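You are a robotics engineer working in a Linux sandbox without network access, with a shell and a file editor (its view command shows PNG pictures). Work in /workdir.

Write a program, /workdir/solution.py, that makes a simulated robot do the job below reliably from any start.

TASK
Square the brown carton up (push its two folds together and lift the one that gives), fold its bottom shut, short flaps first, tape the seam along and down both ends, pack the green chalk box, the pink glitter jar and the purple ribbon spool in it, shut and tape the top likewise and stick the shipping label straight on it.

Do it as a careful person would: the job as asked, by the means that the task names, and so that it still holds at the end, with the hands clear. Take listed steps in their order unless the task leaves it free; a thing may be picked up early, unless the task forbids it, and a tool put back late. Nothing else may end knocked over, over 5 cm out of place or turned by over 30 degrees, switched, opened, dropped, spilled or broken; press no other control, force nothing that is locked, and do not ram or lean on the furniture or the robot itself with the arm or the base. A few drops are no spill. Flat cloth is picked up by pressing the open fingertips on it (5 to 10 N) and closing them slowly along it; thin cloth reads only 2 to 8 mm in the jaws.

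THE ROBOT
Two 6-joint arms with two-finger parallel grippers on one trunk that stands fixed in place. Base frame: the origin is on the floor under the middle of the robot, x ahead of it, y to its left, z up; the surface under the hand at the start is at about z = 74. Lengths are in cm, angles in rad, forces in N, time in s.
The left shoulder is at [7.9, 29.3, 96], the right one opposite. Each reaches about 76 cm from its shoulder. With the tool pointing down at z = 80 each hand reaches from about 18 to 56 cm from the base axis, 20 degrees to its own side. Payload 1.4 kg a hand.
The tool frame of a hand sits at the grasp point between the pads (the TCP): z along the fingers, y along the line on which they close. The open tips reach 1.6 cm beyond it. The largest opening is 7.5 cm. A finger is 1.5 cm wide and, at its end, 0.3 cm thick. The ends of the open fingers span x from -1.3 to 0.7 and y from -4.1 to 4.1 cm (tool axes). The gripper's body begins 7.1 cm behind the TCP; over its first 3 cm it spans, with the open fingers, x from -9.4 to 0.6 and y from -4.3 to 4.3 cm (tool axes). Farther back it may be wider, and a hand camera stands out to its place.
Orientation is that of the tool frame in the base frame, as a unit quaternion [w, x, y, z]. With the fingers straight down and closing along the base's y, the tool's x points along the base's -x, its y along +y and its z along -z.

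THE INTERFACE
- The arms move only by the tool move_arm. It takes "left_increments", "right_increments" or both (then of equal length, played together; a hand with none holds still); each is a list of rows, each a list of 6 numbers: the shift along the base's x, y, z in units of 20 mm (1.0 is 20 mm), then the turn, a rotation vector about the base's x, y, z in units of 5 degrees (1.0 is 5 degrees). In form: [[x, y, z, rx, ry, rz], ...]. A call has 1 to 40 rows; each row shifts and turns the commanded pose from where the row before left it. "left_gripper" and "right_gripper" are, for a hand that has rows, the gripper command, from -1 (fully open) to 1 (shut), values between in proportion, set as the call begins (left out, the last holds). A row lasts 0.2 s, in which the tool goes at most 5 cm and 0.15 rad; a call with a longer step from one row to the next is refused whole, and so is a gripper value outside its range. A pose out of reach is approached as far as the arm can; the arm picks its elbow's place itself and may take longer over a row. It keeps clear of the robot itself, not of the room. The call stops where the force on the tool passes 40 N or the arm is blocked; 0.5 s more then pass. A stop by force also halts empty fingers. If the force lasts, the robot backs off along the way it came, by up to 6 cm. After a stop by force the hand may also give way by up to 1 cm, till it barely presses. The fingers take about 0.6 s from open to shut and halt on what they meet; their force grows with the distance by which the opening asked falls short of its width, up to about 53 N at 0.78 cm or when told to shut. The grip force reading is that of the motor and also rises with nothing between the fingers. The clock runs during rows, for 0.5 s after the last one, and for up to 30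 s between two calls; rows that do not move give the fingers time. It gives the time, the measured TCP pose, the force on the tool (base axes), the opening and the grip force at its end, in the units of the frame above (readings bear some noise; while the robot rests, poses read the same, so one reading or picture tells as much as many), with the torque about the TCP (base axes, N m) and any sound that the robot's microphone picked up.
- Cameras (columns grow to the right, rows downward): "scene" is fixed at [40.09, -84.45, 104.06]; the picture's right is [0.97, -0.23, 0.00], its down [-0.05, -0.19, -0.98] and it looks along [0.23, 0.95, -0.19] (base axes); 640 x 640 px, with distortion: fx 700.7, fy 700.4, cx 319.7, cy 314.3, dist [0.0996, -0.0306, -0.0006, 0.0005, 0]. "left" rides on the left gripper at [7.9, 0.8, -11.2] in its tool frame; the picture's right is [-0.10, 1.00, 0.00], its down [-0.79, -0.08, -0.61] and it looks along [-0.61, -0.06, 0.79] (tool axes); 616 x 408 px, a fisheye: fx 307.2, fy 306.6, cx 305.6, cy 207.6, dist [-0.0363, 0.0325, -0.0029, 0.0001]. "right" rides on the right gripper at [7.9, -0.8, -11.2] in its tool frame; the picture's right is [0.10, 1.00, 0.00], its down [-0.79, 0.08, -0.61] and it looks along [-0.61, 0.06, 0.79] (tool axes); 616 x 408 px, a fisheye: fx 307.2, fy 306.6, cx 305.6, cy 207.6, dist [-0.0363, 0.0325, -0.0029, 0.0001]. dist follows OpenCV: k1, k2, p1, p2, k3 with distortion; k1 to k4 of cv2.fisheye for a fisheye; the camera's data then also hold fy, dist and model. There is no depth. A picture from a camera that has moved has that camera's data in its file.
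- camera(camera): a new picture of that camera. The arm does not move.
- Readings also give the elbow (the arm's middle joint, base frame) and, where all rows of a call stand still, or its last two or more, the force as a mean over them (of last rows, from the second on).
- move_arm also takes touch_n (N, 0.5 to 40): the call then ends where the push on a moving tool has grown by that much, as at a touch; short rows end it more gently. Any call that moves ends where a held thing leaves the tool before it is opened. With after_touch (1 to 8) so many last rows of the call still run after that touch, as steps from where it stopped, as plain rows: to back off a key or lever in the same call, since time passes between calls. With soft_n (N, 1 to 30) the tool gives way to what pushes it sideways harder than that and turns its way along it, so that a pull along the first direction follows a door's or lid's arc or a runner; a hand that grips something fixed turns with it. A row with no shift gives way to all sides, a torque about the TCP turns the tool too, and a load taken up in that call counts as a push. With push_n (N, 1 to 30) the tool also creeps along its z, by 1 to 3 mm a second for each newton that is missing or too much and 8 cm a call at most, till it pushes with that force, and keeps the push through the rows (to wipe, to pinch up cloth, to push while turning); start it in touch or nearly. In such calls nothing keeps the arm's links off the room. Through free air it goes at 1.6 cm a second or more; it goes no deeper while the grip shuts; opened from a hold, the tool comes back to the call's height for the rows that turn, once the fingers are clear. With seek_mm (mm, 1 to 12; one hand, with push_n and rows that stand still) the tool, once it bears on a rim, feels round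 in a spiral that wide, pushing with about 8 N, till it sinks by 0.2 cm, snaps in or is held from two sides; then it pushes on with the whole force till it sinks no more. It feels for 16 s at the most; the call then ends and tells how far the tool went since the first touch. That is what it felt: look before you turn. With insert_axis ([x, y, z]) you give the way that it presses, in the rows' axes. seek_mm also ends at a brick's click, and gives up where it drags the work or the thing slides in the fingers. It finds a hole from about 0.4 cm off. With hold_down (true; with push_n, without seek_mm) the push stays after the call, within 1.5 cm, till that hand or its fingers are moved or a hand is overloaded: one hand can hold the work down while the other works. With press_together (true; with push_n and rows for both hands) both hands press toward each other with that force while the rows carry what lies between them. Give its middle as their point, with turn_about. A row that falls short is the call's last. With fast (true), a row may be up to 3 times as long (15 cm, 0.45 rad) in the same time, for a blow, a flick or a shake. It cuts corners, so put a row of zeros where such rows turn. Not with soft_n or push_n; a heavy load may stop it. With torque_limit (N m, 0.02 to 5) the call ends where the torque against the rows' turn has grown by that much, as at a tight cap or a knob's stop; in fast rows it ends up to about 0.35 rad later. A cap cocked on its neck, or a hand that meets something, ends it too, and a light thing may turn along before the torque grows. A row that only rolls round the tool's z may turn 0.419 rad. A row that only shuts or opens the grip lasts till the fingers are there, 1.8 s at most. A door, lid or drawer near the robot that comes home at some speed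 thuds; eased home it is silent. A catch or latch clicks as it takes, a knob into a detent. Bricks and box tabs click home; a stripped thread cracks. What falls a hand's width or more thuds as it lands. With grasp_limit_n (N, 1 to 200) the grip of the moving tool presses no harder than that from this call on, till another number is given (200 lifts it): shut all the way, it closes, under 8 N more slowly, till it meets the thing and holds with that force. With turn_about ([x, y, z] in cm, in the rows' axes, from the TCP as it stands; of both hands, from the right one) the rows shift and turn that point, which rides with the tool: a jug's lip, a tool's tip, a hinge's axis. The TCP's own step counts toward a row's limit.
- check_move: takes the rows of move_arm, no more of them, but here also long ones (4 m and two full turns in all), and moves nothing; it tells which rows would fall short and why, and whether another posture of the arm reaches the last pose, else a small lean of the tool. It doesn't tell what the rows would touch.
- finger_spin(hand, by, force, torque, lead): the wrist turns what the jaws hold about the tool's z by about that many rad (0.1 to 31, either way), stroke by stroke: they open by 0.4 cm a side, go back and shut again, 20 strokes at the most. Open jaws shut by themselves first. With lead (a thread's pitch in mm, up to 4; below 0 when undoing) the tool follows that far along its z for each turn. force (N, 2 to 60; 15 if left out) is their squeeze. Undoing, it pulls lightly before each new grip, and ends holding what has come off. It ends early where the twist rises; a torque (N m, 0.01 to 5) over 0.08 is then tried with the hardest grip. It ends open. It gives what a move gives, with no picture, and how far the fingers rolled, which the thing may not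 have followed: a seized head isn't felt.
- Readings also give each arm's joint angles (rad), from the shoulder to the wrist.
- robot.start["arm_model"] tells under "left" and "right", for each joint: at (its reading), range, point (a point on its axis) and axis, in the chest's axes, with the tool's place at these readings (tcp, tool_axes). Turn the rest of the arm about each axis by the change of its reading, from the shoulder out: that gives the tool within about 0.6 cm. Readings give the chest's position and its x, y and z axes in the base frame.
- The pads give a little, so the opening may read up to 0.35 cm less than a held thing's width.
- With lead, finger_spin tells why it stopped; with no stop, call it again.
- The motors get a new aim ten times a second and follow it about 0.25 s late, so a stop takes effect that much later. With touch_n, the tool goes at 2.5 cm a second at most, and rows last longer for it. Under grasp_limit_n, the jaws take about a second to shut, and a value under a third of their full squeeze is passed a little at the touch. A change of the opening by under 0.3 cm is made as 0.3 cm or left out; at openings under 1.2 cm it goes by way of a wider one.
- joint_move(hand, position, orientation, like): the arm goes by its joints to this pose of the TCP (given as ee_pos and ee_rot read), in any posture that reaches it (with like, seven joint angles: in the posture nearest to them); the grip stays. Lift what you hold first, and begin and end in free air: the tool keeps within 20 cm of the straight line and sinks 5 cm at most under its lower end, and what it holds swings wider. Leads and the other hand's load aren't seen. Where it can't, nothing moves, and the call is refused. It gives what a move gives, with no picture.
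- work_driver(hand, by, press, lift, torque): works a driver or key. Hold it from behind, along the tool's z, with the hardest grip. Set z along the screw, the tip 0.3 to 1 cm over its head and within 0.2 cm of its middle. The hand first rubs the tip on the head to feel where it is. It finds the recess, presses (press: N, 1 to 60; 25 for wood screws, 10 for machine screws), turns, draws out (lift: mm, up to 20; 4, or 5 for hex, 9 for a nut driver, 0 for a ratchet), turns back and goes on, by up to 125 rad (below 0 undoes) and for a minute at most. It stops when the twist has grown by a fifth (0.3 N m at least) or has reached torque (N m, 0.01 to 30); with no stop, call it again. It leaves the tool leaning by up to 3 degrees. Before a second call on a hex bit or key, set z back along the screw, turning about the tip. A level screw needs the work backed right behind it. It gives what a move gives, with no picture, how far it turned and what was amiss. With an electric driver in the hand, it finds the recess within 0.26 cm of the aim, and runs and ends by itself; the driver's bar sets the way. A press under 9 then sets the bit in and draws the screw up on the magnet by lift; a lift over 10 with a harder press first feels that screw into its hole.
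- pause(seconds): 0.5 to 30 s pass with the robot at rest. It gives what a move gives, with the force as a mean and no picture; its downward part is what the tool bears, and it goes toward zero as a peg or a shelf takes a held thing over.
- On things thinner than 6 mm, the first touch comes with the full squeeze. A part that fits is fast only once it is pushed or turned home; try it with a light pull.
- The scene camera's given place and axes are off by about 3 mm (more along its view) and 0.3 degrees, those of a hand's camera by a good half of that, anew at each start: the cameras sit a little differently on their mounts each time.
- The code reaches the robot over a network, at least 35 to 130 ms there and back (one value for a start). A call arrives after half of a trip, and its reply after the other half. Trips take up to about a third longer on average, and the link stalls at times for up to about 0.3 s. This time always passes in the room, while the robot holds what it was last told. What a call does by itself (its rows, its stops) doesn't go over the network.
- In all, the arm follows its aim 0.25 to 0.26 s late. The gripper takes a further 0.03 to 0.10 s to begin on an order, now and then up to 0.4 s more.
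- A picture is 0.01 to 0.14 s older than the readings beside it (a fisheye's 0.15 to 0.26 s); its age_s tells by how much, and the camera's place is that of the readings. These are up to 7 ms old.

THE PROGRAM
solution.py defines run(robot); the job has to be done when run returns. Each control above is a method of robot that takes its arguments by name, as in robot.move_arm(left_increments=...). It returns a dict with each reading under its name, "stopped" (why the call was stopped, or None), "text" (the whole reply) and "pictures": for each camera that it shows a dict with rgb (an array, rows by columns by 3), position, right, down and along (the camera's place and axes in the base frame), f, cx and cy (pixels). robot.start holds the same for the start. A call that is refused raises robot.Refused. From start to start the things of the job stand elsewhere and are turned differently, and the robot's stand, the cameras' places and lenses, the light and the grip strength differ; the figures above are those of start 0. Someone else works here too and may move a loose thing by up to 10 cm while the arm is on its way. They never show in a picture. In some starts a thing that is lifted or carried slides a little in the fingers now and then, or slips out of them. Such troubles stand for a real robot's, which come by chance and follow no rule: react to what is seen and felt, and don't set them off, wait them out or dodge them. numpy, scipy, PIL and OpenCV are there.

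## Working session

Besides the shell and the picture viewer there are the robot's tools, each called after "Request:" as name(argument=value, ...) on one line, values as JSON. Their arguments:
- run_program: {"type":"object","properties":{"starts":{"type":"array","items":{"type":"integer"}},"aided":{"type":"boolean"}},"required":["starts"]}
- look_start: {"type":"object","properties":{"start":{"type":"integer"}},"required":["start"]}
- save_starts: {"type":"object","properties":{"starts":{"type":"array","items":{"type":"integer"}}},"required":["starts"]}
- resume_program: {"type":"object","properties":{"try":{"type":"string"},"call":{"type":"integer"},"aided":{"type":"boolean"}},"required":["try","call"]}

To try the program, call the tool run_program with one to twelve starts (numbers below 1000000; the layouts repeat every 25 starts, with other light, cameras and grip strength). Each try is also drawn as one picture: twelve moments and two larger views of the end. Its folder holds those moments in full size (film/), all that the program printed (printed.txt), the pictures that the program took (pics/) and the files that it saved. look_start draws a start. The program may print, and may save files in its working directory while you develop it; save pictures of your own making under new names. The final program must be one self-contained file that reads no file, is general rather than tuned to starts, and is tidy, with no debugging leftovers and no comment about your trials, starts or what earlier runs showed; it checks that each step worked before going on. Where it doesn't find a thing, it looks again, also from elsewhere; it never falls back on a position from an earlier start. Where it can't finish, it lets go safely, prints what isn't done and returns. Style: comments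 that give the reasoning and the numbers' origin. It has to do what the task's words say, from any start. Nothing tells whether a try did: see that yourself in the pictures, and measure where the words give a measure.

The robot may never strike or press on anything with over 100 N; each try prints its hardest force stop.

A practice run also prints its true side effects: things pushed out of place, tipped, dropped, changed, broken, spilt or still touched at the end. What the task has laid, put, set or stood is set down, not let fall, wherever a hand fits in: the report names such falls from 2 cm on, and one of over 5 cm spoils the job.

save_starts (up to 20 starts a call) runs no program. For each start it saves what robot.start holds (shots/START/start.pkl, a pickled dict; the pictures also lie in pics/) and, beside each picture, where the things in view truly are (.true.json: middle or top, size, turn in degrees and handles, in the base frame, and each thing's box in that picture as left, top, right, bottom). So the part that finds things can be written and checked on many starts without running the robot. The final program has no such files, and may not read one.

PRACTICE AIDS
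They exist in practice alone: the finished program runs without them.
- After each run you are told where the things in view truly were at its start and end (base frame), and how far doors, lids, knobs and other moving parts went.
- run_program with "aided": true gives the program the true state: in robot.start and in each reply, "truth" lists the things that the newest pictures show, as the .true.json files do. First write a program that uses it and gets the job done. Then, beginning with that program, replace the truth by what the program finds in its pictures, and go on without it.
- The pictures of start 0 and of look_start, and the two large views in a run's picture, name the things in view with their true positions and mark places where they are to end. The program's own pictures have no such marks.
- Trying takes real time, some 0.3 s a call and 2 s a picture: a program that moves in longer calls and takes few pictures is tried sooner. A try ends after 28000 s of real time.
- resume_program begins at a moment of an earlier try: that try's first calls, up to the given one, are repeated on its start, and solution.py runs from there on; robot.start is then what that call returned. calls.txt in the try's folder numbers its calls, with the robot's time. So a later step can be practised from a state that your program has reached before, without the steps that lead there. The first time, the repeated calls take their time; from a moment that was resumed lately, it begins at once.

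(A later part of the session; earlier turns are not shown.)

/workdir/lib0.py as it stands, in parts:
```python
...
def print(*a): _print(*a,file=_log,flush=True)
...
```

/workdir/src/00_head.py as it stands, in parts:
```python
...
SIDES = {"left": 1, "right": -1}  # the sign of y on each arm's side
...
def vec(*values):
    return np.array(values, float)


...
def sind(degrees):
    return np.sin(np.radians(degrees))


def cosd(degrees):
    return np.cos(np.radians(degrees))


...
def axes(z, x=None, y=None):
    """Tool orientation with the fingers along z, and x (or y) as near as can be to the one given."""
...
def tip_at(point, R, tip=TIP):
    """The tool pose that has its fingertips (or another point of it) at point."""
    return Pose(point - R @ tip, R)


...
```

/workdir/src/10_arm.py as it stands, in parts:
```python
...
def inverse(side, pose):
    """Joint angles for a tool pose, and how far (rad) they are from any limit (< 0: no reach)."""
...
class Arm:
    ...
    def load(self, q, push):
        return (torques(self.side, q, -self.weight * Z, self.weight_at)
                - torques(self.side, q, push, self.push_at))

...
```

```bash
cd /workdir; cat src/20_view.py src/30_calib.py src/dev.py exp.py build.py tools/dev.py tools/last.sh
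```

```text
# ---------------------------------------------------------------- pictures

class View:
    """A picture and its camera: projection both ways."""

    def __init__(self, picture, arm=None, reading=None):
        self.rgb = np.asarray(picture["rgb"])[..., :3]
        self.focal = vec(picture["f"], picture.get("fy", picture["f"]))
        self.centre = vec(picture["cx"], picture["cy"])
        self.dist = np.array(picture.get("dist", np.zeros(5)), float)
        self.fisheye = picture.get("model") == "fisheye"
        self.pose = Pose(picture["position"], np.column_stack([picture[k] for k in ("right", "down", "along")]))
        self.arm = arm
        if arm is not None:
            self.mount = reading.inv() @ self.pose
            self.q, self.flex = arm.read, arm.flex(arm.read, arm.push)
            self.pose = self.placed(arm.error)

    def placed(self, error):
        return self.arm.true_pose(self.q, self.flex, error) @ self.mount

    def project(self, points, pose=None):
        pose = pose or self.pose
        local, k = (np.atleast_2d(points) - pose.p) @ pose.R, self.dist
        if self.fisheye:
            r = np.hypot(local[:, 0], local[:, 1]) + 1e-9
            t = np.minimum(np.arctan2(r, local[:, 2]), 1.6)
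            xy = local[:, :2] * (t * np.polyval([k[3], k[2], k[1], k[0], 1], t * t) / r)[:, None]
        else:
            xy = np.clip(local[:, :2] / np.maximum(local[:, 2:], 1e-3), -1.2, 1.2)
            a, b = xy.T
            r2 = a * a + b * b
            xy = xy * np.polyval([k[4], k[1], k[0], 1], r2)[:, None] + np.column_stack(
                [2 * k[2] * a * b + k[3] * (r2 + 2 * a * a), k[2] * (r2 + 2 * b * b) + 2 * k[3] * a * b])
        return xy * self.focal + self.centre

    def rays(self, pixels):
        xy, k = (np.atleast_2d(pixels) - self.centre) / self.focal, self.dist
        if self.fisheye:
            t = r = np.hypot(xy[:, 0], xy[:, 1]) + 1e-9
            for _ in range(8):
                t = r / np.polyval([k[3], k[2], k[1], k[0], 1], t * t)
            local = np.column_stack([xy * (np.sin(t) / r)[:, None], np.cos(t)])
        else:
            xy = cv2.undistortPoints(xy[:, None], np.eye(3), k)[:, 0]
            local = np.column_stack([xy, np.ones(len(xy))])
        return local / np.linalg.norm(local, axis=1)[:, None] @ self.pose.R.T

    def on_level(self, pixels, z):
        rays = self.rays(pixels)
        return self.pose.p + rays * ((z - self.pose.p[2]) / rays[:, 2])[:, None]

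    def edges(self, channel, points, outward, along, reach, least):
        """For points on a model's edges: the pixel within reach px where channel drops most
        on the way out, the edge's normal in the picture, and whether the drop is over least."""
        pixels = self.project(points)
        tangent = self.project(points + 0.1 * along) - pixels
        normal = tangent[:, ::-1] * (1, -1) / (np.linalg.norm(tangent, axis=1)[:, None] + 1e-9)
        normal *= np.sign(((self.project(points + 0.1 * outward) - pixels) * normal).sum(1))[:, None]
        t = np.arange(-reach - 2, reach + 2.01, 0.5)
        track = pixels[:, None] + normal[:, None] * t[None, :, None]
        values = map_coordinates(channel, [track[..., 1], track[..., 0]], order=1, cval=np.nan)
        drop = np.nan_to_num(values[:, :-4] - values[:, 4:])
        i, rows = np.clip(drop.argmax(1), 1, drop.shape[1] - 2), np.arange(len(points))
        a, b, c = drop[rows, i - 1], drop[rows, i], drop[rows, i + 1]
        offset = t[i + 2] + 0.5 * np.clip((a - c) / (2 * (a - 2 * b + c) - 1e-9), -1, 1)
        return pixels + normal * offset[:, None], normal, b > least

    def brown(self):
        """Red less blue: high on card, about nil on the grey table and on the card's dark edges."""
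        rgb = self.rgb.astype(np.float32)
        return gaussian_filter(rgb[..., 0] - rgb[..., 2], 0.7)


def sample_edges(segments, spacing=0.7):
    """(start, end, outward) segments as points with their outward and along directions."""
    points, outward, along = [], [], []
    for a, b, out in segments:
        a, b = np.asarray(a, float), np.asarray(b, float)
        for t in np.linspace(0, 1, int(np.linalg.norm(b - a) / spacing) + 2):
            points.append(a + t * (b - a))
            outward.append(out)
            along.append(unit(b - a))
    return np.array(points), np.array(outward, float), np.array(along)


# ---------------------------------------------------------------- the flat carton
# Frame: origin on the table under its middle, x from the raised fold (where the long wall
# lies on top) to the low fold, y along the folds. Sizes are fitted to its outline in pictures.

def flat_outline(slots):
    """Edges of the flat carton's upper face, which slopes from 1.25 cm to 0.76 at the low fold."""
    segments = [((-17, -4.5, 1.25), (-17, 4.5, 1.25), -X), ((17, -4.2, 0.76), (17, 4.2, 0.76), X)]
    for g in (1, -1):
        segments += [((-16.2, 12.12 * g, 1.25), (2.2, 12.12 * g, 1.25), g * Y),
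                     ((3.8, 11.8 * g, 1.23), (16.1, 11.8 * g, 0.79), g * Y),
                     ((-16.67, 5.6 * g, 1.25), (-16.67, 11.6 * g, 1.25), -X),
                     ((16.62, 5.4 * g, 0.77), (16.62, 11.3 * g, 0.77), X)]
        if slots:
            segments += [((2.65, 5.8 * g, 1.25), (2.65, 11.2 * g, 1.25), X),
                         ((3.28, 5.8 * g, 1.24), (3.28, 11.2 * g, 1.24), -X)]
    return sample_edges(segments)


def match_flat(view, carton):
    """Finds the flat carton's outline in one picture, letting the camera move freely about the
    tool. Returns model points, their pixels and the edges' normals, or None."""
    channel, first = view.brown(), view.pose
    pivot, move = first(vec(0, 0, 13)), np.zeros(6)

    def moved(m):
        return first.turned(exp(m[3:]), pivot) + m[:3]

    for reach in (35, 20, 10, 4, 2.5, 2):
        points, outward, along = flat_outline(reach < 5)
        view.pose = moved(move)
        pixels, normals, ok = view.edges(channel, carton(points), outward @ carton.R.T, along @ carton.R.T, reach, 12)
        view.pose = first
        if ok.sum() < 40:
            return None
        points, pixels, normals = points[ok], pixels[ok], normals[ok]

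        def misses(m):
            off = ((view.project(carton(points), moved(m)) - pixels) * normals).sum(1)
            return np.r_[off, m[:3] * 0.3, m[3:] * 3]

        move = least_squares(misses, move, loss="cauchy", f_scale=max(0.5, reach / 5), max_nfev=12).x
    close = np.abs(misses(move)[:-6]) < 1.0
    return (points[close], pixels[close], normals[close]) if close.sum() > 90 else None


def calibrate(rig, carton, matches):
    """Fits both arms' errors and the carton's place to all pictures of it at once."""
    # How far each unknown is expected to be off: joint zeros, hand mount, the arm's foot;
    # then the fixed camera (3 mm and 0.3 degrees by its data sheet).
    arm_spread = np.r_[np.radians([1, 1.5, 1.5, 3, 2, 2]), [0.3] * 3, np.radians([0.5] * 3), [0.25] * 3]
    spread = np.r_[arm_spread, arm_spread, [0.3] * 3, np.radians([0.3] * 3)]

    def misses(u):
        e, place, out = u[:36] * spread, flat(*u[36:]), [u[:36] * 2.5]
        for view, (points, pixels, normals) in matches:
            if view.arm is None:
                pose = view.pose @ Pose(e[30:33], exp(e[33:]))
            else:
                pose = view.placed(e[:15] if view.arm.side == "left" else e[15:30])
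            out.append(((view.project(place(points), pose) - pixels) * normals).sum(1) * 0.5)
        return np.concatenate(out)

    u = np.r_[rig.arms["left"].error, rig.arms["right"].error, np.zeros(6)] / spread
    u = least_squares(misses, np.r_[u, carton.p[:2], heading(carton.R[:, 0])], max_nfev=10).x
    for side, error in zip(SIDES, (u[:30] * spread[:30]).reshape(2, 15)):
        arm = rig.arms[side]
        q = arm.joints(arm.aim)[0]
        arm.error = error
        arm.aim = arm.true_pose(q, arm.flex(q, arm.push))
    return flat(*u[36:]), np.median(np.abs(misses(u)[36:])) * 2


PARK = {side: Pose((27, 52 * g, 99), rot(Y, -20) @ DOWN) for side, g in SIDES.items()}
GAZE = unit((-0.42, 0, 0.9))  # a line of sight (tool axes) that passes clear over the fingers


def survey_poses(rig, side, target, count):
    """Poses that look at target with the joints as differently set as can be."""
    random, found = np.random.default_rng(1), []
    for _ in range(6000):
        ray = unit(vec(random.uniform(-0.5, 0.9), random.uniform(-0.9, 0.9), -1))
        eye = target - ray * random.uniform(27, 42)
        R = axes(ray, x=rot(Z, random.uniform(-110, 110)) @ -X) @ axes(GAZE, x=X).T
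        pose = tip_at(eye, R, CAMERA)
        hand = pose([(0, 0, 2), (-10, 0, -6), CAMERA])
        if hand[:, 0].min() < 23 or hand[:, 0].max() > 58 or hand[:, 2].min() < 86:
            continue
        q, margin = inverse(side, pose)
        if margin > 0.15:
            found.append((q, pose))
        if len(found) == 150:
            break
    chosen = found[:1]
    while 0 < len(chosen) < min(count, len(found)):
        chosen.append(max(found, key=lambda a: min(np.linalg.norm((a[0] - b[0]) * (2, 1, 1, 1, 1, 0.6)) for b in chosen)))
    order, q = [], rig.arms[side].read
    while chosen:
        q, pose = chosen.pop(int(np.argmin([np.abs(a[0] - q).max() for a in chosen])))
        order.append(pose)
    return order


def survey(rig, carton):
    matches = []
    scene = rig.look("scene")
    rig.play({side: rig.swing(side, PARK[side]) for side in SIDES})
    scene = rig.look("scene")
    match = match_flat(scene, carton)
    if match:
        matches.append((scene, match))
    for side in ("right", "left"):
        for pose in survey_poses(rig, side, carton.p, 8):
            path = rig.swing(side, pose)
            if min(p(TIP)[2] for p in path) < 84:
                continue
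            rig.play({side: path}, rest=2)
            view = rig.look(side)
            match = match_flat(view, carton)
            if match:
                matches.append((view, match))
        rig.play({side: rig.swing(side, PARK[side])})
    carton, miss = calibrate(rig, carton, matches)
    note("calibrated", len(matches), miss, carton.p, heading(carton.R[:, 0]), [np.r_[np.degrees(a.error[:6]), a.error[6:9], a.error[12:]] for a in rig.arms.values()])
    return carton


# ======================= development hooks (not in the final program)
import pickle, base64, time
np.set_printoptions(precision=2, suppress=True, linewidth=200)
_log = open('log.txt', 'w')
def note(*a): print(*[round(float(x), 2) if isinstance(x, (float, np.floating)) else x for x in a], file=_log, flush=True)
f1 = lambda v: ' '.join('%.1f' % x for x in v)
f0 = lambda v: '(' + ' '.join('%d' % round(x) for x in v) + ')'
class Counted:
    def __init__(s, robot, n=0): s.r = robot; s.n = n; s.start = robot.start; s.Refused = robot.Refused; s.truth = {}; s.see(robot.start)
    def see(s, r):
        if r.get('truth'): s.truth = {t['name'].replace('brown carton ', ''): t for t in r['truth']}
    def __getattr__(s, k):
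        f = getattr(s.r, k)
        def g(**kw):
            r = f(**kw); s.n += 1; s.see(r); return r
        return g
VERBOSE = [0]
_send = Rig.send
def _send2(self, told, gaps=None, **o):
    why = _send(self, told, gaps, **o)
    if why: note('  STOP', self.robot.n, why[:140])
    snd = [str(v) for k, v in self.reply.items() if 'sound' in k or 'hear' in k]
    if snd: note('  SOUND', self.robot.n, snd)
    if VERBOSE[0]: st(self, '', *told)
    return why
Rig.send = _send2
_play = Rig.play
def _play2(self, paths, *a, **o):
    for s, P in paths.items():
        q, m = min((self.arms[s].joints(p) for p in P), key=lambda x: x[1])
        if m < 0.01: note('  !! margin', self.robot.n, s, m, q)
    return _play(self, paths, *a, **o)
Rig.play = _play2
def st(rig, tag='', *sides):
    for s in sides or SIDES:
        w = rig.where(s)
        note(f'#{rig.robot.n} {tag} {s[0]} tip', f1(w(TIP)), 'lag', f1(rig.lag(s)), f0(np.degrees(log(w.R @ rig.aim(s).R.T))), 'F', f0(rig.reply[s + '_wrist_force']), 'g', rig.gap(s))
def angles(rig, cam=None, tag=''):
    if cam: rig.look(cam)
    T = rig.robot.truth; t = T.get('brown carton')
    note(f'  #{rig.robot.n} {tag}', ' '.join(sorted(k[0] + {'w': 'W', 'b': 'B', 't': 'T'}[k.split()[1][0]] + '=%.3g' % v['now'] for k, v in T.items() if 'now' in v and len(k.split()) > 1 and k.split()[1][0] in 'wbt')), t and (t['centre'], t['yaw'], t['tilt']))
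def checkpoint(name, rig, **state):
    robot, reply = rig.robot, rig.reply; rig.robot = None; rig.reply = {k: v for k, v in reply.items() if k != 'pictures'}
    pickle.dump((robot.n, _plain((rig, state))), open(f'ckpt_{name}.pkl', 'wb')); rig.robot, rig.reply = robot, reply
    note('CKPT', name, robot.n, reply['clock'])
def _plain(o):
    if type(o).__module__ not in ('builtins', 'numpy') and hasattr(o, '__dict__'): return ('__obj__', type(o).__name__, _plain(o.__dict__))
    if isinstance(o, dict): return {k: _plain(v) for k, v in o.items()}
    if isinstance(o, (list, tuple)): return type(o)(_plain(v) for v in o)
    return o
def _rich(o):
    if isinstance(o, tuple) and len(o) == 3 and isinstance(o[0], str) and o[0] == '__obj__':
        x = object.__new__(globals()[o[1]]); x.__dict__.update(_rich(o[2])); return x
    if isinstance(o, dict): return {k: _rich(v) for k, v in o.items()}
    if isinstance(o, (list, tuple)): return type(o)(_rich(v) for v in o)
    return o
def restore(robot):
    n, o = pickle.loads(base64.b64decode(CKPT)); rig, state = _rich(o)
    rig.robot = Counted(robot, n); return rig, state
def true_flat(rig):
    t = rig.robot.truth['back wall']; u = unit(vec(*t['centre'][:2], 0) - vec(*t['pivot'][:2], 0))
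    return flat(*(vec(*t['pivot']) + 17 * u)[:2], heading(u))
def shot(rig, name, tag=None):
    v = rig.look(name); cv2.imwrite(f'v_{tag or rig.robot.n}.png', v.rgb[..., ::-1])
    pickle.dump({k: _plain(x) for k, x in v.__dict__.items() if k != 'arm'}, open(f'v_{tag or rig.robot.n}.pkl', 'wb')); return v
def load_view(path):
    v = object.__new__(View); v.__dict__.update(_rich(pickle.load(open(path, 'rb')))); v.arm = None; return v
def vantage(rig, side, target, ray, distance, aim=None, rolls=range(-180, 180, 10)):
    best = (-9, None)
    for r in rolls:
        R = rot(ray, r) @ axes(ray, x=-X - Z * 0.9 + Y * 0.01) @ axes(GAZE if aim is None else aim, x=X).T
        p = tip_at(target - unit(ray) * distance, R, CAMERA)
        low = p([(0, 4, 2), (0, -4, 2), (-10, 5, -7), (-10, -5, -7), CAMERA + (2, 0, 0)])[:, 2].min()
        m = min(rig.margin(side, p), (low - 76) / 20)
        if m > best[0]: best = (m, p)
    if best[0] < 0: note('!! no vantage', side, target, ray, best[0])
    return best[1]
def run(robot):
    rig,S=restore(robot); C=S['carton']; u=C.R[:,0]; v=C.R[:,1]; x=S['x']; z0=S['z0']
    t=45
    R={'left':rot(Z,10)@axes(-u*cosd(t)-Z*sind(t),x=v),'right':rot(Z,-10)@axes(u*cosd(t)-Z*sind(t),x=v)}
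    def P(s,x,z): return tip_at(C((x,0,z)),R[s])
    def arc(th): return P('right',x['right']+14*(1-cosd(th))+1.0,0.7+14*sind(th)-1.2)
    def to(a,b,F):
        rig.play({'right':[arc(k) for k in np.linspace(a,b,int(abs(b-a)/3)+2)[1:]]},None,{'right':F}); st(rig,'arc%d'%b,'right'); angles(rig)
    rig.look('scene')
    rig.go('right',arc(90)+Z*1.2,gap=3.5,speed=0.5,rest=1); st(rig,'open','right'); angles(rig)
    to(90,90,1*u-8*Z); shot(rig,'right')
    to(90,102,1*u-10*Z)
    rig.go('left',rig.aim('left')+(4*u+0.5*Z),push=(0,0,0)); angles(rig)
    rig.go('left',rig.aim('left')+(12*u+12*Z))
    to(102,125,-7*Z); to(125,150,-4*Z); shot(rig,'right')
    to(150,110,0*Z); to(110,85,0*Z); rig.shift('right',-3*u+3*Z); 
    rig.robot.pause(seconds=5); angles(rig,'scene')
    checkpoint('tube',rig)
#!/usr/bin/env python3
"""build.py [exp file] [run folder:checkpoint name]  -> solution.py (dev build)"""
import sys,glob,base64,pickle,os
os.chdir('/workdir')
exp=sys.argv[1] if len(sys.argv)>1 else 'exp.py'
s=''.join(open(f).read() for f in sorted(glob.glob('src/[0-9]*.py')))+open('src/dev.py').read()
ck='None'
if len(sys.argv)>2:
    run,name=sys.argv[2].split(':'); d=glob.glob(f'runs/{run}*')[0]; raw=open(f'{d}/ckpt_{name}.pkl','rb').read()
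    ck=repr(base64.b64encode(raw).decode()); print('resume',os.path.basename(d),'call',pickle.loads(raw)[0])
s+=f'CKPT={ck}\n'+open(exp).read()
compile(s,'solution.py','exec'); open('solution.py','w').write(s)
import os,sys,glob,pickle,json
sys.path.insert(0,'/workdir/tools')
_c=os.getcwd(); os.chdir('/tmp')
for _f in sorted(glob.glob('/workdir/src/[0-9]*.py'))+['/workdir/src/dev.py']: exec(compile(open(_f).read(),_f,'exec'))
os.chdir(_c); _log=sys.stdout
import camlib as cl
from mont import mont
def ortho(v, frame, xr, yr, z=0, s=30, step=2):
    xs = np.arange(xr[0], xr[1], 1 / s); ys = np.arange(yr[1], yr[0], -1 / s); gx, gy = np.meshgrid(xs, ys)
    px = v.project(frame(np.column_stack([gx.ravel(), gy.ravel(), np.full(gx.size, z)]))).astype(np.float32).reshape(*gx.shape, 2)
    im = cv2.remap(np.ascontiguousarray(v.rgb), px[..., 0], px[..., 1], cv2.INTER_CUBIC)
    if step:
        for x in range(int(np.ceil(xr[0] / step)) * step, int(xr[1]) + 1, step):
            c = int((x - xr[0]) * s); cv2.putText(im, str(x), (c + 2, 12), 0, 0.4, (255, 255, 0))
            for y in range(int(np.ceil(yr[0] / step)) * step, int(yr[1]) + 1, step):
                r = int((yr[1] - y) * s); cv2.circle(im, (c, r), 1, (0, 255, 0), -1); cv2.putText(im, str(y), (2, r), 0, 0.4, (255, 255, 0))
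    return im
def save(im, name='a'): cv2.imwrite(f'/workdir/view/{name}.png', np.ascontiguousarray(im[..., ::-1]))
def gamma(im, g=0.6): return (255 * (im / 255.0) ** g).astype(np.uint8)
#!/bin/bash
# prints the log of the newest run(s)
for d in $(ls -d /workdir/runs/* | sort | tail -${1:-1}); do echo $d; cat $d/log.txt; done
```

```bash
cd /workdir; ls runs/025_start8 runs/025_start8/pics runs/025_start8/film; cat runs/025_start8/log.txt; python3 -c "
import json
t=json.load(open('shots/8/pics/000_scene.true.json'))
for x in (t if isinstance(t,list) else t.get('things',t)): print(x)
"
```

```text
runs/025_start8:
calls.txt
ckpt_tube.pkl
film
film.png
log.txt
pics
printed.txt
solution.py
v_69.pkl
v_69.png
v_75.pkl
v_75.png

runs/025_start8/film:
00_109s.png
01_110s.png
02_110s.png
03_118s.png
04_118s.png
05_126s.png
06_126s.png
07_135s.png
08_135s.png
09_135s.png
10_135s.png
11_135s.png

runs/025_start8/pics:
087_right.json
087_right.png
088_scene.json
088_scene.png
091_right.json
091_right.png
098_right.json
098_right.png
105_scene.json
105_scene.png
#67 open r tip 44.6 -15.9 88.3 lag -0.1 0.0 -0.4 (0 0 0) F (-1 -2 -2) g 3.54
  #67  bB=0 bT=0 bW=85.7 fB=0.1 fT=0 lB=0 lT=0 lW=94.3 rB=0 rT=-0 rW=94.3 ([44.1, -5.9, 75.0], -95.0, 3)
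#68 arc90 r tip 44.9 -16.1 87.1 lag 0.3 -0.2 -0.4 (-1 -1 0) F (0 -1 10) g 3.58
  #68  bB=0 bT=0 bW=82.5 fB=0.1 fT=0.5 lB=0 lT=0 lW=97.5 rB=0 rT=-0 rW=97.5 ([44.1, -5.9, 74.3], -94.0, 1)
#70 arc102 r tip 44.7 -12.8 86.4 lag -0.1 0.2 -0.8 (0 0 1) F (-4 2 8) g 3.6
  #70  bB=0 bW=68.1 fB=0.1 fT=0.5 lB=0 lT=0 lW=112 rB=0 rT=-0 rW=112 ([44.1, -5.9, 74.4], -94.0, 1)
  #71  bB=0 bT=0 bW=69.2 fB=0.1 lB=0 lT=0 lW=111 rB=0 rT=-0 rW=111 ([44.1, -5.9, 74.2], -94.0, 0)
#73 arc125 r tip 44.6 -9.3 83.5 lag -0.6 -1.4 -1.5 (-3 2 -1) F (-2 -4 8) g 3.54
  #73  bB=0 bT=-2 bW=45 fB=1.5 fT=0.5 lB=0 lT=5.2 lW=135 rB=0 rT=-0 rW=135 ([43.4, -7.6, 74.3], -97.0, 1)
#74 arc150 r tip 44.4 -6.1 83.1 lag -1.0 -2.3 2.6 (1 5 -1) F (-9 -17 23) g 3.55
  #74  bB=0 bT=-13 bW=45 fB=1.4 fT=0.5 lB=0 lT=19.4 lW=135 rB=0 rT=-0 rW=135 ([42.5, -4.3, 74.2], -104.0, 0)
#76 arc110 r tip 45.1 -11.2 86.6 lag 0.1 -0.1 -0.1 (0 0 0) F (0 1 -1) g 3.54
  #76  bB=0 bT=-1.3 bW=71.3 fT=0.5 lB=0 lT=6.4 lW=109 rB=0 rT=-0 rW=109 ([42.6, -3.7, 74.2], -102.0, 0)
#77 arc85 r tip 44.7 -17.0 87.4 lag 0.1 0.1 -0.1 (0 0 0) F (-5 0 1) g 3.54
  #77  bB=0 bT=-1.3 bW=91.7 fT=0.5 lB=0 lT=6.4 lW=88.3 rB=0 rT=-0 rW=88.3 ([42.6, -3.8, 74.2], -102.0, 0)
  #80  bB=0 bT=-1.3 bW=91.7 lB=0 lT=6.4 lW=88.3 rB=0 rT=-0 rW=88.3 ([42.6, -3.8, 74.2], -102.0, 0)
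CKPT tube 80 129.2
{'name': 'brown carton', 'centre': [47.0, -15.0, 74.2], 'size': [20.0, 10.1, 0.4], 'yaw': -90.0, 'tilt': 0, 'foot_top_z': [74.0, 74.3]}
{'name': 'green chalk box', 'centre': [43.2, 24.5, 75.2], 'size': [8.8, 5.2, 2.4], 'yaw': 86.0, 'tilt': 0, 'foot_top_z': [74.0, 76.4], 'box': [85, 205, 145, 246]}
{'name': 'brown carton inside', 'top': [42.5, -15.0, 81.3], 'size': [18.8, 12.8], 'yaw': -90.0}
{'name': 'pink glitter jar', 'centre': [36.2, 15.4, 75.8], 'size': [4.6, 4.6, 3.6], 'yaw': -156.0, 'tilt': 0, 'foot_top_z': [74.0, 77.6], 'box': [108, 261, 141, 292]}
{'name': 'purple ribbon spool', 'centre': [64.9, 1.5, 75.4], 'size': [5.2, 5.2, 2.8], 'yaw': -24.0, 'tilt': 0, 'foot_top_z': [74.0, 76.8], 'box': [278, 188, 308, 222]}
{'name': 'shipping label', 'centre': [58.8, 12.5, 81.5], 'size': [6.2, 10.0, 0.0], 'yaw': -90.0, 'tilt': 0, 'foot_top_z': [81.4, 81.6], 'box': [185, 146, 251, 210]}
{'name': 'brown carton left bottom flap', 'centre': [38.8, -12.0, 74.8], 'handles': [[36.0, -14.2, 74.9]], 'moves': 'turns', 'axis': [0.0, -1.0, 0.03], 'pivot': [42.3, -12.0, 74.8], 'now': 0.0, 'shut_open': [90.0, 0.0], 'box': [242, 340, 300, 405]}
{'name': 'brown carton front bottom flap', 'centre': [38.4, -15.0, 74.2], 'handles': [[35.6, -11.8, 74.2]], 'moves': 'turns', 'axis': [0.0, 1.0, 0.0], 'pivot': [41.9, -15.0, 74.2], 'now': 0.0, 'shut_open': [90.0, 0.0], 'box': [243, 374, 301, 430]}
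{'name': 'brown carton left wall', 'centre': [47.0, -12.0, 74.8], 'moves': 'turns', 'axis': [-1.0, 0.0, 0.0], 'pivot': [47.0, -19.0, 74.9], 'now': 2.0, 'shut_open': [90.0, 0.0], 'box': [241, 282, 337, 373]}
{'name': 'brown carton back bottom flap', 'centre': [38.4, -29.0, 75.1], 'handles': [[35.6, -32.2, 75.1]], 'moves': 'turns', 'axis': [0.0, -1.0, 0.0], 'pivot': [41.9, -29.0, 75.1], 'now': 0.0, 'shut_open': [90.0, 0.0], 'box': [275, 376, 395, 486]}
{'name': 'brown carton back wall', 'centre': [47.0, -29.0, 75.1], 'moves': 'turns', 'axis': [-1.0, 0.0, 0.0], 'pivot': [47.0, -39.0, 74.9], 'now': 178.0, 'shut_open': [90.0, 0.0], 'box': [300, 328, 434, 452]}
{'name': 'brown carton left top flap', 'centre': [55.2, -12.0, 74.8], 'handles': [[58.0, -12.0, 74.8]], 'moves': 'turns', 'axis': [0.0, 1.0, -0.03], 'pivot': [51.7, -12.0, 74.8], 'now': 0.0, 'shut_open': [90.0, 0.0], 'box': [276, 254, 361, 330]}
{'name': 'label feeder', 'centre': [62.1, 12.5, 77.7], 'size': [12.0, 11.8, 7.5], 'yaw': -90.0, 'tilt': 0, 'foot_top_z': [74.0, 81.5], 'box': [186, 122, 282, 223]}
{'name': 'brown carton front top flap', 'centre': [55.6, -15.0, 74.2], 'handles': [[58.4, -15.0, 74.2]], 'moves': 'turns', 'axis': [0.0, -1.0, 0.0], 'pivot': [52.1, -15.0, 74.2], 'now': 0.0, 'shut_open': [90.0, 0.0], 'box': [302, 253, 364, 329]}
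{'name': 'brown carton back top flap', 'centre': [55.6, -29.0, 75.1], 'handles': [[58.4, -29.0, 75.1]], 'moves': 'turns', 'axis': [0.0, 1.0, 0.0], 'pivot': [52.1, -29.0, 75.1], 'now': 0.0, 'shut_open': [90.0, 0.0], 'box': [340, 299, 457, 401]}
```

View /workdir/runs/025_start8/film.png

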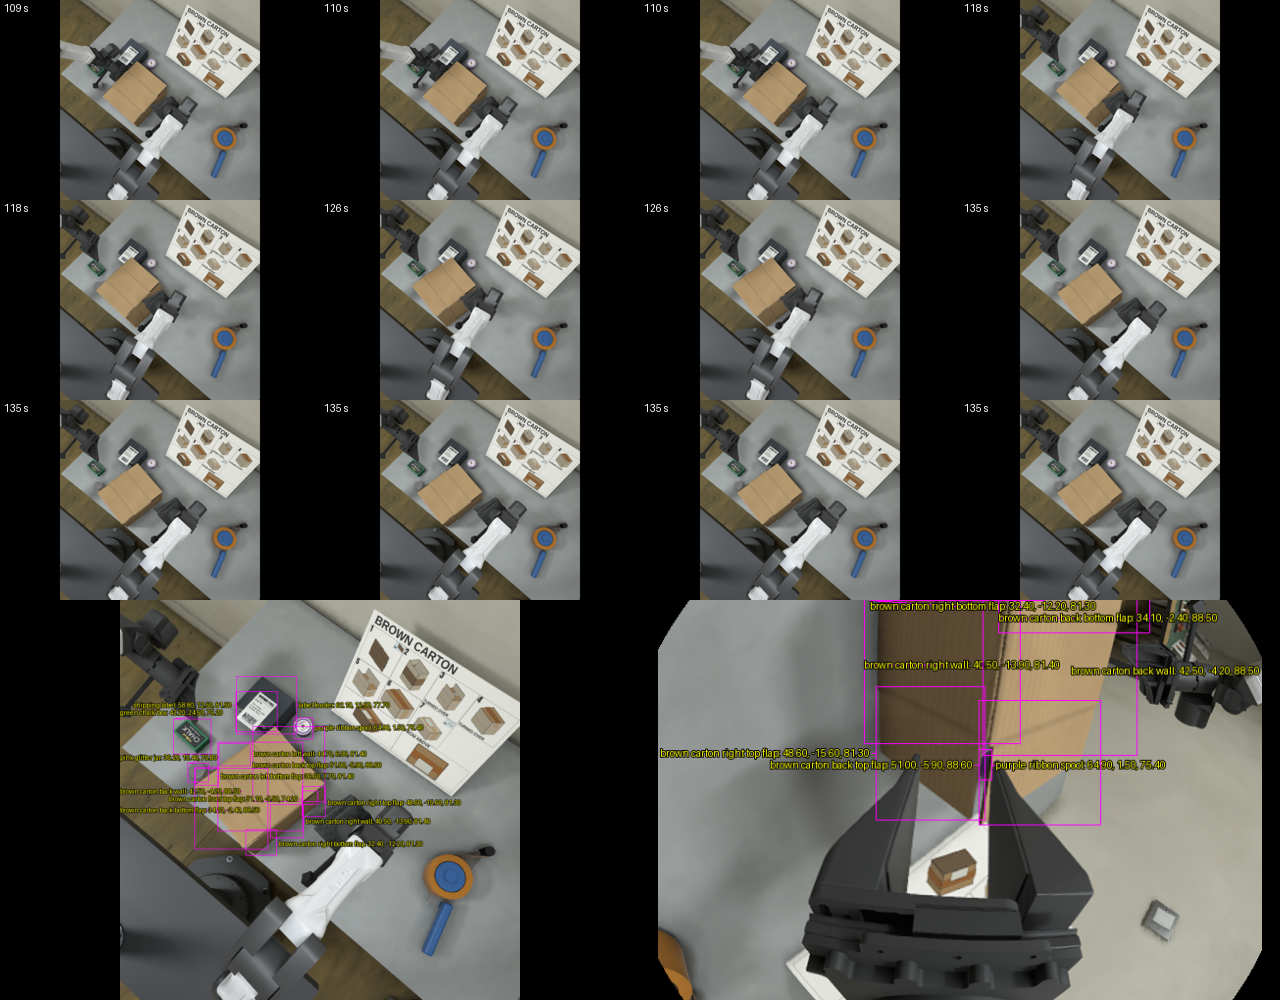

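```bash
cd /workdir; ls -lt view | head -40; ls tools; cat /tmp/exp_gun.py; sed -n '/^CKPT=/,$p' runs/022_start8/solution.py | tail -n +2
```

```text
total 5628
-rw-r--r-- 1 agent agent 2007707 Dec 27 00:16 a.png
-rw-r--r-- 1 agent agent 3750398 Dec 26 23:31 b.png
camlib.py
dev.py
fit1.py
fit2.py
last.sh
mont.py
def gun(p,T,phi):
    D=-Z; a=D*cosd(phi)+T*sind(phi); b=D*sind(phi)-T*cosd(phi)
    return Pose(p,np.column_stack([a,b,np.cross(a,b)]))
def grasp(a,d,flip): return Pose((a,4.15,-0.4),axes(vec(sind(d),0,-cosd(d)),y=-Y if flip else Y))
def lying(x,y,yaw): return flat(x,y,yaw,76.9)@Pose((14.2,-5.8,0))
def gt(rig):
    t=rig.robot.truth.get('blue tape gun'); note('   gun',t and (t['centre'],t['yaw'],t['tilt']),[ (k,v) for k,v in rig.robot.truth.items() if 'tape' in k and 'gun' not in k])
def hold(rig,g,w=3.5):
    a=rig.arms['right']; a.weight=w; a.weight_at=g.inv()(vec(-12,5,0))
def run(robot):
    rig,S=restore(robot); r='right'; arm=rig.arms[r]; g=S['g']+(0,-0.75,0)
    T=vec(cosd(135),sind(135),0); p0=vec(47,-22,76.4)
    arm.push_at=g.inv()(vec(0,0,0)); RP=arm.push_at
    rig.look('scene')
    def s(tag): note(f'#{rig.robot.n}',tag,f1(rig.where(r)(RP)),'lag',f1(rig.lag(r,RP)),'F',f0(rig.reply['right_wrist_force'])); gt(rig)
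    for phi,F in ((-30,15),(-60,10),(10,10)):
        rig.go(r,gun(p0+3*Z,T,phi)@g,speed=1.5); rig.go(r,gun(p0-1*Z,T,phi)@g,speed=0.4); s('touch')
        rig.go(r,gun(p0,T,phi)@g,speed=0.3,push=-F*Z,rest=5); s('press')
        rig.go(r,gun(p0+8*T,T,phi)@g,speed=0.4); s('draw'); shot(rig,'left')
        rig.go(r,gun(p0+8*T,T,phi)@g,speed=0.6,push=(0,0,0))
        rig.go(r,gun(p0+10*T+4*Z,T,phi)@g,speed=0.6); s('up'); shot(rig,'left')
def gun(p,T,phi):
    D=-Z; a=D*cosd(phi)+T*sind(phi); b=D*sind(phi)-T*cosd(phi)
    return Pose(p,np.column_stack([a,b,np.cross(a,b)]))
def grasp(a,d,flip): return Pose((a,4.15,-0.4),axes(vec(sind(d),0,-cosd(d)),y=-Y if flip else Y))
def lying(x,y,yaw): return flat(x,y,yaw,76.9)@Pose((14.2,-5.8,0))
def gt(rig):
    t=rig.robot.truth.get('blue tape gun'); note('   gun',t and (t['centre'],t['yaw'],t['tilt']),[ (k,v) for k,v in rig.robot.truth.items() if 'tape' in k and 'gun' not in k])
def hold(rig,g,w=3.5):
    a=rig.arms['right']; a.weight=w; a.weight_at=g.inv()(vec(-12,5,0))
def run(robot):
    rig,S=restore(robot); r='right'; arm=rig.arms[r]
    G=lying(51.9+0.9,-55.1-0.4,10); g=grasp(-23,10,0)
    rig.play({r:rig.swing(r,G@g+10*Z)},{r:6}); rig.go(r,G@g,speed=1); rig.grip(r,0); hold(rig,g)
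    G2=lying(44,-52,60)
    rig.go(r,G@g+3*Z,G2@g+3*Z,speed=1.5); st(rig,'moved',r); rig.go(r,G2@g,speed=0.7); hold(rig,g,0); rig.grip(r,6); rig.shift(r,8*Z)
    g=grasp(-19,15,1); note(arm.joints(G2@g))
    rig.play({r:rig.swing(r,G2@g+8*Z)},rest=2); shot(rig,r); rig.look('scene'); gt(rig)
    rig.go(r,G2@g,speed=1); st(rig,'at',r); rig.grip(r,0); hold(rig,g); st(rig,'grip',r); shot(rig,r)
    rig.shift(r,(0,0,15),speed=1.5); st(rig,'lift',r)
    T=vec(cosd(135),sind(135),0); p0=vec(50,-22,76.4)
    rig.play({r:rig.swing(r,gun(p0+12*Z,T,-25)@g)},rest=2); st(rig,'over',r); note(np.round(arm.read-arm.joints(arm.aim)[0],4),arm.joints(arm.aim))
    q=vantage(rig,'left',p0+T*6+2*Z,vec(-0.2,-1,-0.45),30,aim=unit((-0.35,0,1))); rig.play({'left':rig.swing('left',q)},rest=2); shot(rig,'left'); rig.look('scene'); gt(rig)
    checkpoint('gun',rig,g=g)
    arm.push_at=g.inv()(vec(0,0,0)); RP=arm.push_at
    def s(tag): note(f'#{rig.robot.n}',tag,f1(rig.where(r)(RP)),'lag',f1(rig.lag(r,RP)),'F',f0(rig.reply['right_wrist_force'])); gt(rig)
    rig.go(r,gun(p0+2*Z,T,-25)@g,speed=1); s('near'); rig.go(r,gun(p0-1*Z,T,-25)@g,speed=0.4); s('touch'); shot(rig,'left')
    rig.go(r,gun(p0,T,-25)@g,speed=0.3,push=-6*Z); s('press'); shot(rig,'left')
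    rig.go(r,gun(p0+6*T,T,-25)@g,speed=0.6); s('draw'); shot(rig,'left'); angles(rig)
    rig.go(r,gun(p0+12*T,T,-25)@g,speed=0.6); s('draw'); shot(rig,'left'); angles(rig)
    checkpoint('drawn',rig,g=g)
    rig.go(r,gun(p0+12*T,T,-25)@g,speed=0.6,push=(0,0,0))
    rig.go(r,gun(p0+14*T+3*Z,T,-25)@g,speed=0.6); s('up'); shot(rig,'left'); angles(rig)
    rig.go(r,gun(p0+16*T+8*Z,T,-25)@g,speed=0.6); s('up'); shot(rig,'left'); angles(rig); shot(rig,'scene')
```

```bash
cd /workdir; for d in runs/*; do echo -n "$d: $(ls $d/pics | grep -c png) | "; done; echo; ls /tmp/*.png /tmp/*.py 2>/dev/null | head -50; ls pics | head; cat tools/mont.py
```

```text
runs/003_start8: 5 | runs/004_start8: 7 | runs/005_start0: 7 | runs/006_start8: 10 | runs/007_start8: 13 | runs/008_start8: 12 | runs/009_start8: 10 | runs/010_start8: 13 | runs/011_start23: 39 | runs/011_start8: 39 | runs/012_start23: 43 | runs/012_start8: 43 | runs/013_start8: 22 | runs/014_start8: 12 | runs/015_start8: 15 | runs/016_start8: 8 | runs/017_start8: 8 | runs/018_start8: 4 | runs/019_start8: 4 | runs/020_start8: 2 | runs/021_start8: 11 | runs/022_start8: 13 | runs/023_start8: 8 | runs/024_start8: 4 | runs/025_start8: 5 | 
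/tmp/exp_gun.py
/tmp/fit.py
/tmp/fit1.py
/tmp/fit2.py
/tmp/g.py
/tmp/k.py
/tmp/m.py
/tmp/s.py
import sys, numpy as np
from PIL import Image, ImageDraw
def mont(files, out, cols=3, scale=1.0, labels=None):
    ims=[Image.open(f).convert('RGB') if isinstance(f,str) else Image.fromarray(f) for f in files]
    ims=[i.resize((int(i.width*scale),int(i.height*scale)),Image.LANCZOS) for i in ims]
    w=max(i.width for i in ims); h=max(i.height for i in ims)
    rows=(len(ims)+cols-1)//cols
    M=Image.new('RGB',(w*cols,h*rows))
    for k,i in enumerate(ims):
        M.paste(i,((k%cols)*w,(k//cols)*h))
        t=labels[k] if labels else (files[k][-40:] if isinstance(files[k],str) else str(k))
        ImageDraw.Draw(M).text(((k%cols)*w+3,(k//cols)*h+3),t,fill=(255,255,0))
    M.save(out)
if __name__=='__main__':
    mont(sys.argv[4:],sys.argv[1],int(sys.argv[2]),float(sys.argv[3]))
```

```bash
cd /workdir; python3 tools/mont.py view/a.png 4 0.5 runs/003_start8/pics/*.png runs/004_start8/pics/*.png
```

```text
(no output)
```

View /workdir/view/a.png

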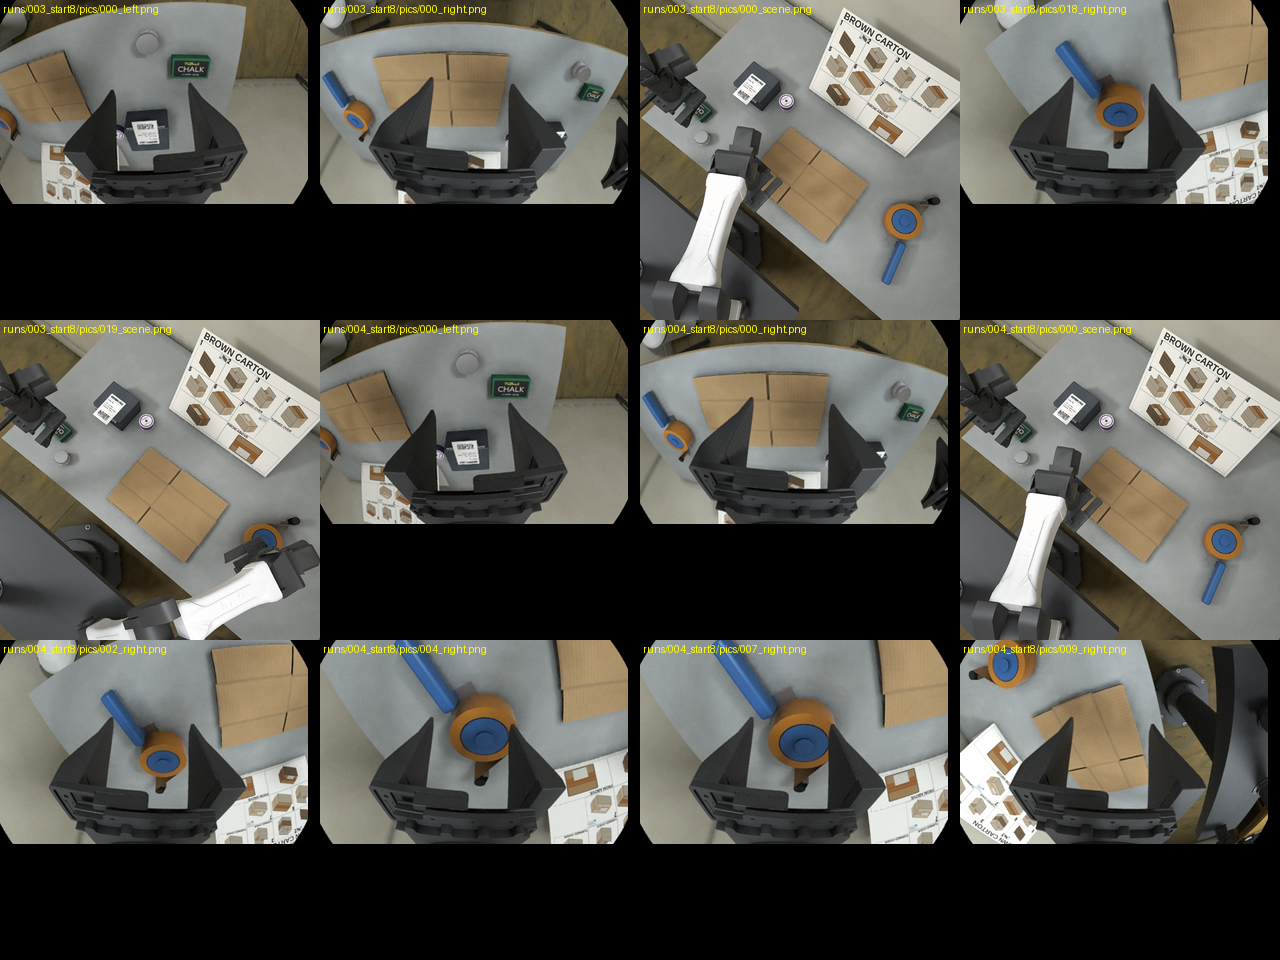

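```bash
cd /workdir; python3 tools/mont.py view/a.png 6 0.33 runs/005_start0/pics/*.png runs/006_start8/pics/*.png runs/007_start8/pics/*.png
```

```text
(no output)
```

View /workdir/view/a.png

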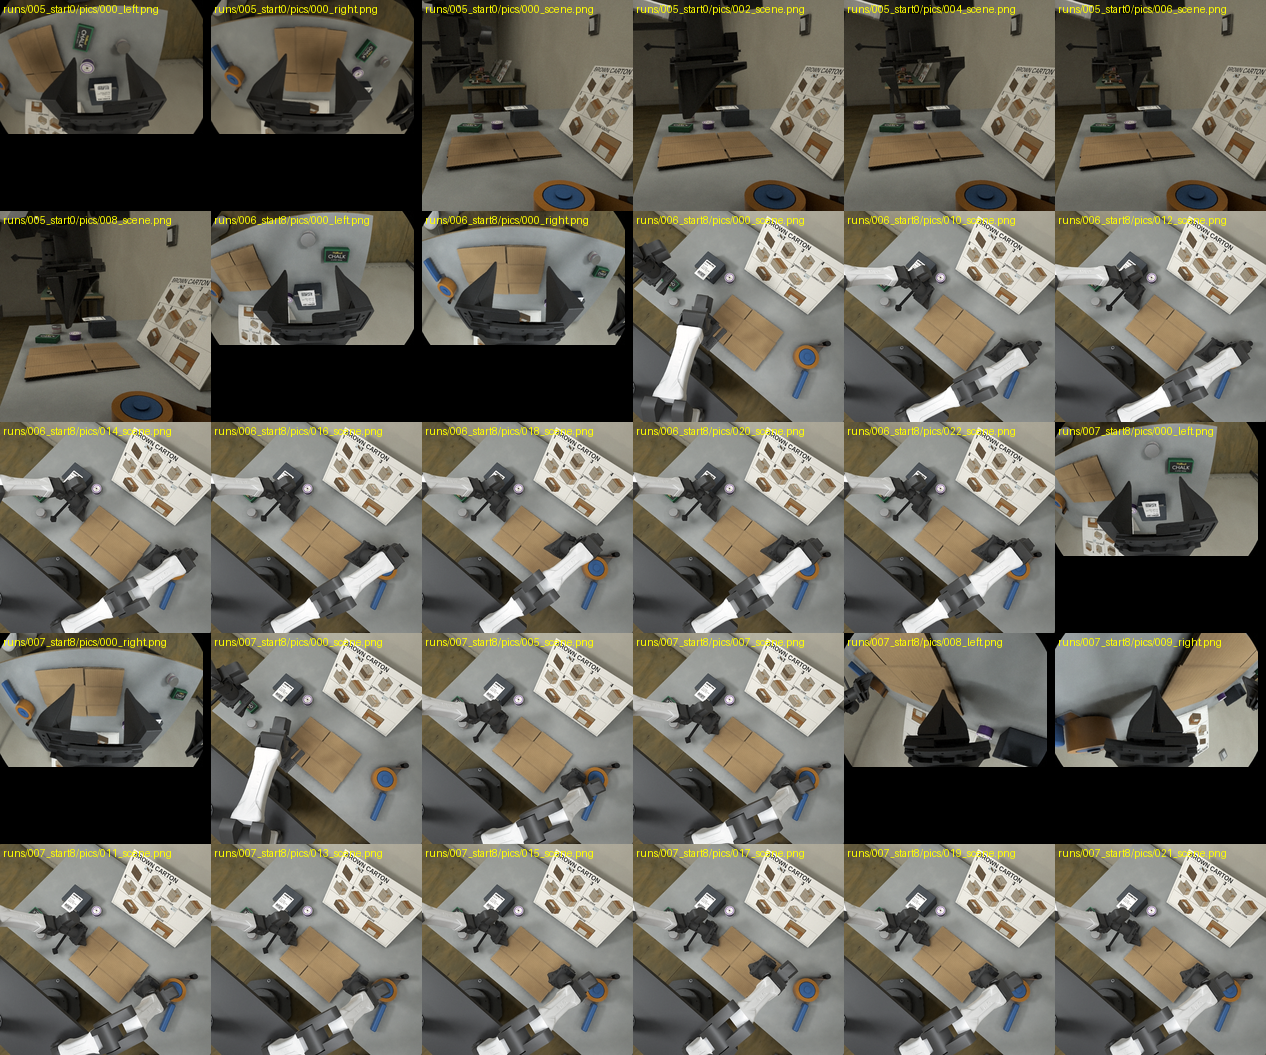

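```bash
cd /workdir; cat > /tmp/q.py <<'EOF'
exec(open('/workdir/tools/dev.py').read())
def clasp(side,c,alpha,pitch,opt):
    g=SIDES[side]; d=vec(cosd(pitch),0,-sind(pitch)); z=-g*Y*cosd(alpha)+d*sind(alpha)
    return tip_at(c+g*Y*10.2,axes(z,x=(-d if opt==1 else d)))
for opt in (1,2):
  for alpha in (15,25,35,45):
    out=[]
    for x0,x1,y in ((47,47,0),(47,47,-10),(50,42,-10),(44,44,-15)):
        best=(-9,0)
        for p0 in range(-20,50,5):
            m=min(inverse(s,clasp(s,vec(x0+(x1-x0)*t,y,82+5*t+4*np.sin(np.pi*t)),alpha,p0+90*t,opt))[1] for s in SIDES for t in np.linspace(0,1,7))
            best=max(best,(round(m,2),p0))
        out.append(best)
    print(opt,alpha,out)
EOF
python3 /tmp/q.py
python3 - <<'EOF'
import json,glob
for k in range(25):
    T={}
    for f in glob.glob(f'/workdir/shots/{k}/pics/*.true.json'):
        for t in json.load(open(f)): T[t['name']]=t
    g=lambda n: (T[n]['centre'][:2],T[n].get('yaw')) if n in T else None
    print(k,'C',g('brown carton'),'G',g('blue tape gun'),'F',g('label feeder'),'ch',g('green chalk box'),'j',g('pink glitter jar')[0],'s',g('purple ribbon spool') and g('purple ribbon spool')[0],[n for n in T if 'carton' not in n and n not in('blue tape gun','label feeder','green chalk box','pink glitter jar','purple ribbon spool','shipping label')])
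EOF
```

```text
1 15 [(np.float64(0.22), 25), (np.float64(-0.32), 0), (np.float64(-0.33), -5), (np.float64(-0.59), 5)]
1 25 [(np.float64(0.39), 25), (np.float64(-0.1), 0), (np.float64(-0.16), 0), (np.float64(-0.31), 0)]
1 35 [(np.float64(0.28), 25), (np.float64(-0.01), 20), (np.float64(-0.06), 35), (np.float64(-0.2), 5)]
1 45 [(np.float64(0.17), 25), (np.float64(0.04), 20), (np.float64(0.0), 30), (np.float64(-0.13), 20)]
2 15 [(np.float64(0.2), 30), (np.float64(-0.35), 20), (np.float64(-0.29), 30), (np.float64(-0.96), 35)]
2 25 [(np.float64(0.17), 25), (np.float64(-0.04), 15), (np.float64(0.07), 15), (np.float64(-0.39), 25)]
2 35 [(np.float64(0.13), 25), (np.float64(-0.03), 15), (np.float64(0.11), 20), (np.float64(-0.01), 15)]
2 45 [(np.float64(-0.0), 20), (np.float64(-0.07), 20), (np.float64(0.12), 20), (np.float64(-0.07), 20)]Traceback (most recent call last):
  File "<stdin>", line 5, in <module>
TypeError: string indices must be integers, not 'str'
```

```bash
cd /workdir; cat > /tmp/lay.py <<'EOF'
import json,glob
def layout(k):
    T={}
    for f in glob.glob(f'/workdir/shots/{k}/pics/*.true.json'):
        t=json.load(open(f))
        for t in (t if isinstance(t,list) else t['things']): T[t['name']]=t
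    return T
if __name__=='__main__':
  for k in range(25):
    T=layout(k)
    g=lambda n: ' '.join('%d'%round(v) for v in T[n]['centre'][:2]+[T[n].get('yaw')]) if n in T else None
    print(k,'C',g('brown carton'),'|G',g('blue tape gun'),'|F',g('label feeder'),'|ch',g('green chalk box'),'|j',g('pink glitter jar'),'|s',g('purple ribbon spool'),[n for n in T if 'carton' not in n and n not in('blue tape gun','label feeder','green chalk box','pink glitter jar','purple ribbon spool','shipping label')])
EOF
python3 /tmp/lay.py; cp /tmp/lay.py tools/lay.py
```

```text
0 C 56 -10 -179 |G None |F 62 18 -90 |ch 38 12 -21 |j 42 25 -174 |s 50 12 71 []
1 C 48 -21 11 |G 58 -40 12 |F None |ch 39 -4 11 |j 46 6 -141 |s 58 2 102 []
2 C 49 -12 -75 |G None |F None |ch 67 2 -16 |j 50 10 68 |s 53 23 -170 []
3 C 42 -13 -56 |G None |F None |ch 45 31 19 |j 52 7 -33 |s 39 5 -56 []
4 C 44 -12 -110 |G None |F 57 18 -90 |ch 52 4 -89 |j 29 22 65 |s 60 7 -165 []
5 C 48 -24 -59 |G None |F None |ch 44 6 -108 |j 60 12 -144 |s 59 -4 -135 []
6 C 46 -15 -60 |G None |F 52 20 -107 |ch 31 1 -85 |j 45 3 -121 |s 39 14 -69 []
7 C 48 -13 -67 |G None |F 65 21 -54 |ch 42 16 45 |j 43 3 72 |s 55 35 -176 []
8 C 47 -15 -90 |G None |F 62 12 -90 |ch 43 24 86 |j 36 15 -156 |s 65 2 -24 []
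9 C 50 -19 -76 |G None |F None |ch 48 -1 -62 |j 51 20 153 |s 51 11 125 []
10 C 49 -19 -106 |G None |F None |ch 49 9 -13 |j 36 13 70 |s 43 21 109 ['leaflet']
11 C 51 -30 -106 |G None |F None |ch 47 2 97 |j 38 -6 -144 |s 56 16 -109 []
12 C 52 -14 -72 |G None |F None |ch 42 5 95 |j 57 10 72 |s 50 10 -180 []
13 C 49 -6 -96 |G None |F 59 28 -70 |ch 40 16 -33 |j 53 13 92 |s 38 30 -95 []
14 C 41 -16 -72 |G None |F None |ch 34 16 -81 |j 36 3 148 |s 44 8 171 []
15 C 54 -19 -120 |G None |F None |ch 34 -4 -125 |j 35 11 -30 |s 43 7 -120 []
16 C 49 -19 -25 |G None |F 61 25 -99 |ch 48 7 154 |j 43 20 144 |s 61 -4 5 []
17 C None |G None |F 62 18 -90 |ch 35 25 -21 |j 50 23 -36 |s 46 7 -54 []
18 C 50 -15 -56 |G None |F 61 7 -64 |ch 47 19 -120 |j 35 -3 104 |s 47 3 -156 []
19 C 37 -6 -87 |G None |F None |ch 42 11 -14 |j 36 21 -18 |s 32 32 57 []
20 C None |G None |F None |ch 47 19 -159 |j 50 29 -31 |s 35 8 68 []
21 C 49 -13 -99 |G 56 -48 7 |F 68 4 -64 |ch 37 5 36 |j 32 -6 153 |s 51 7 -62 []
22 C 52 -22 -109 |G None |F None |ch 35 1 178 |j 45 6 76 |s 50 -5 -148 []
23 C 46 -13 -94 |G None |F None |ch 36 13 -142 |j 52 18 -58 |s 58 0 105 []
24 C 48 -33 -116 |G None |F 53 10 -99 |ch 38 1 -18 |j 54 -16 64 |s 36 17 -109 []
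```

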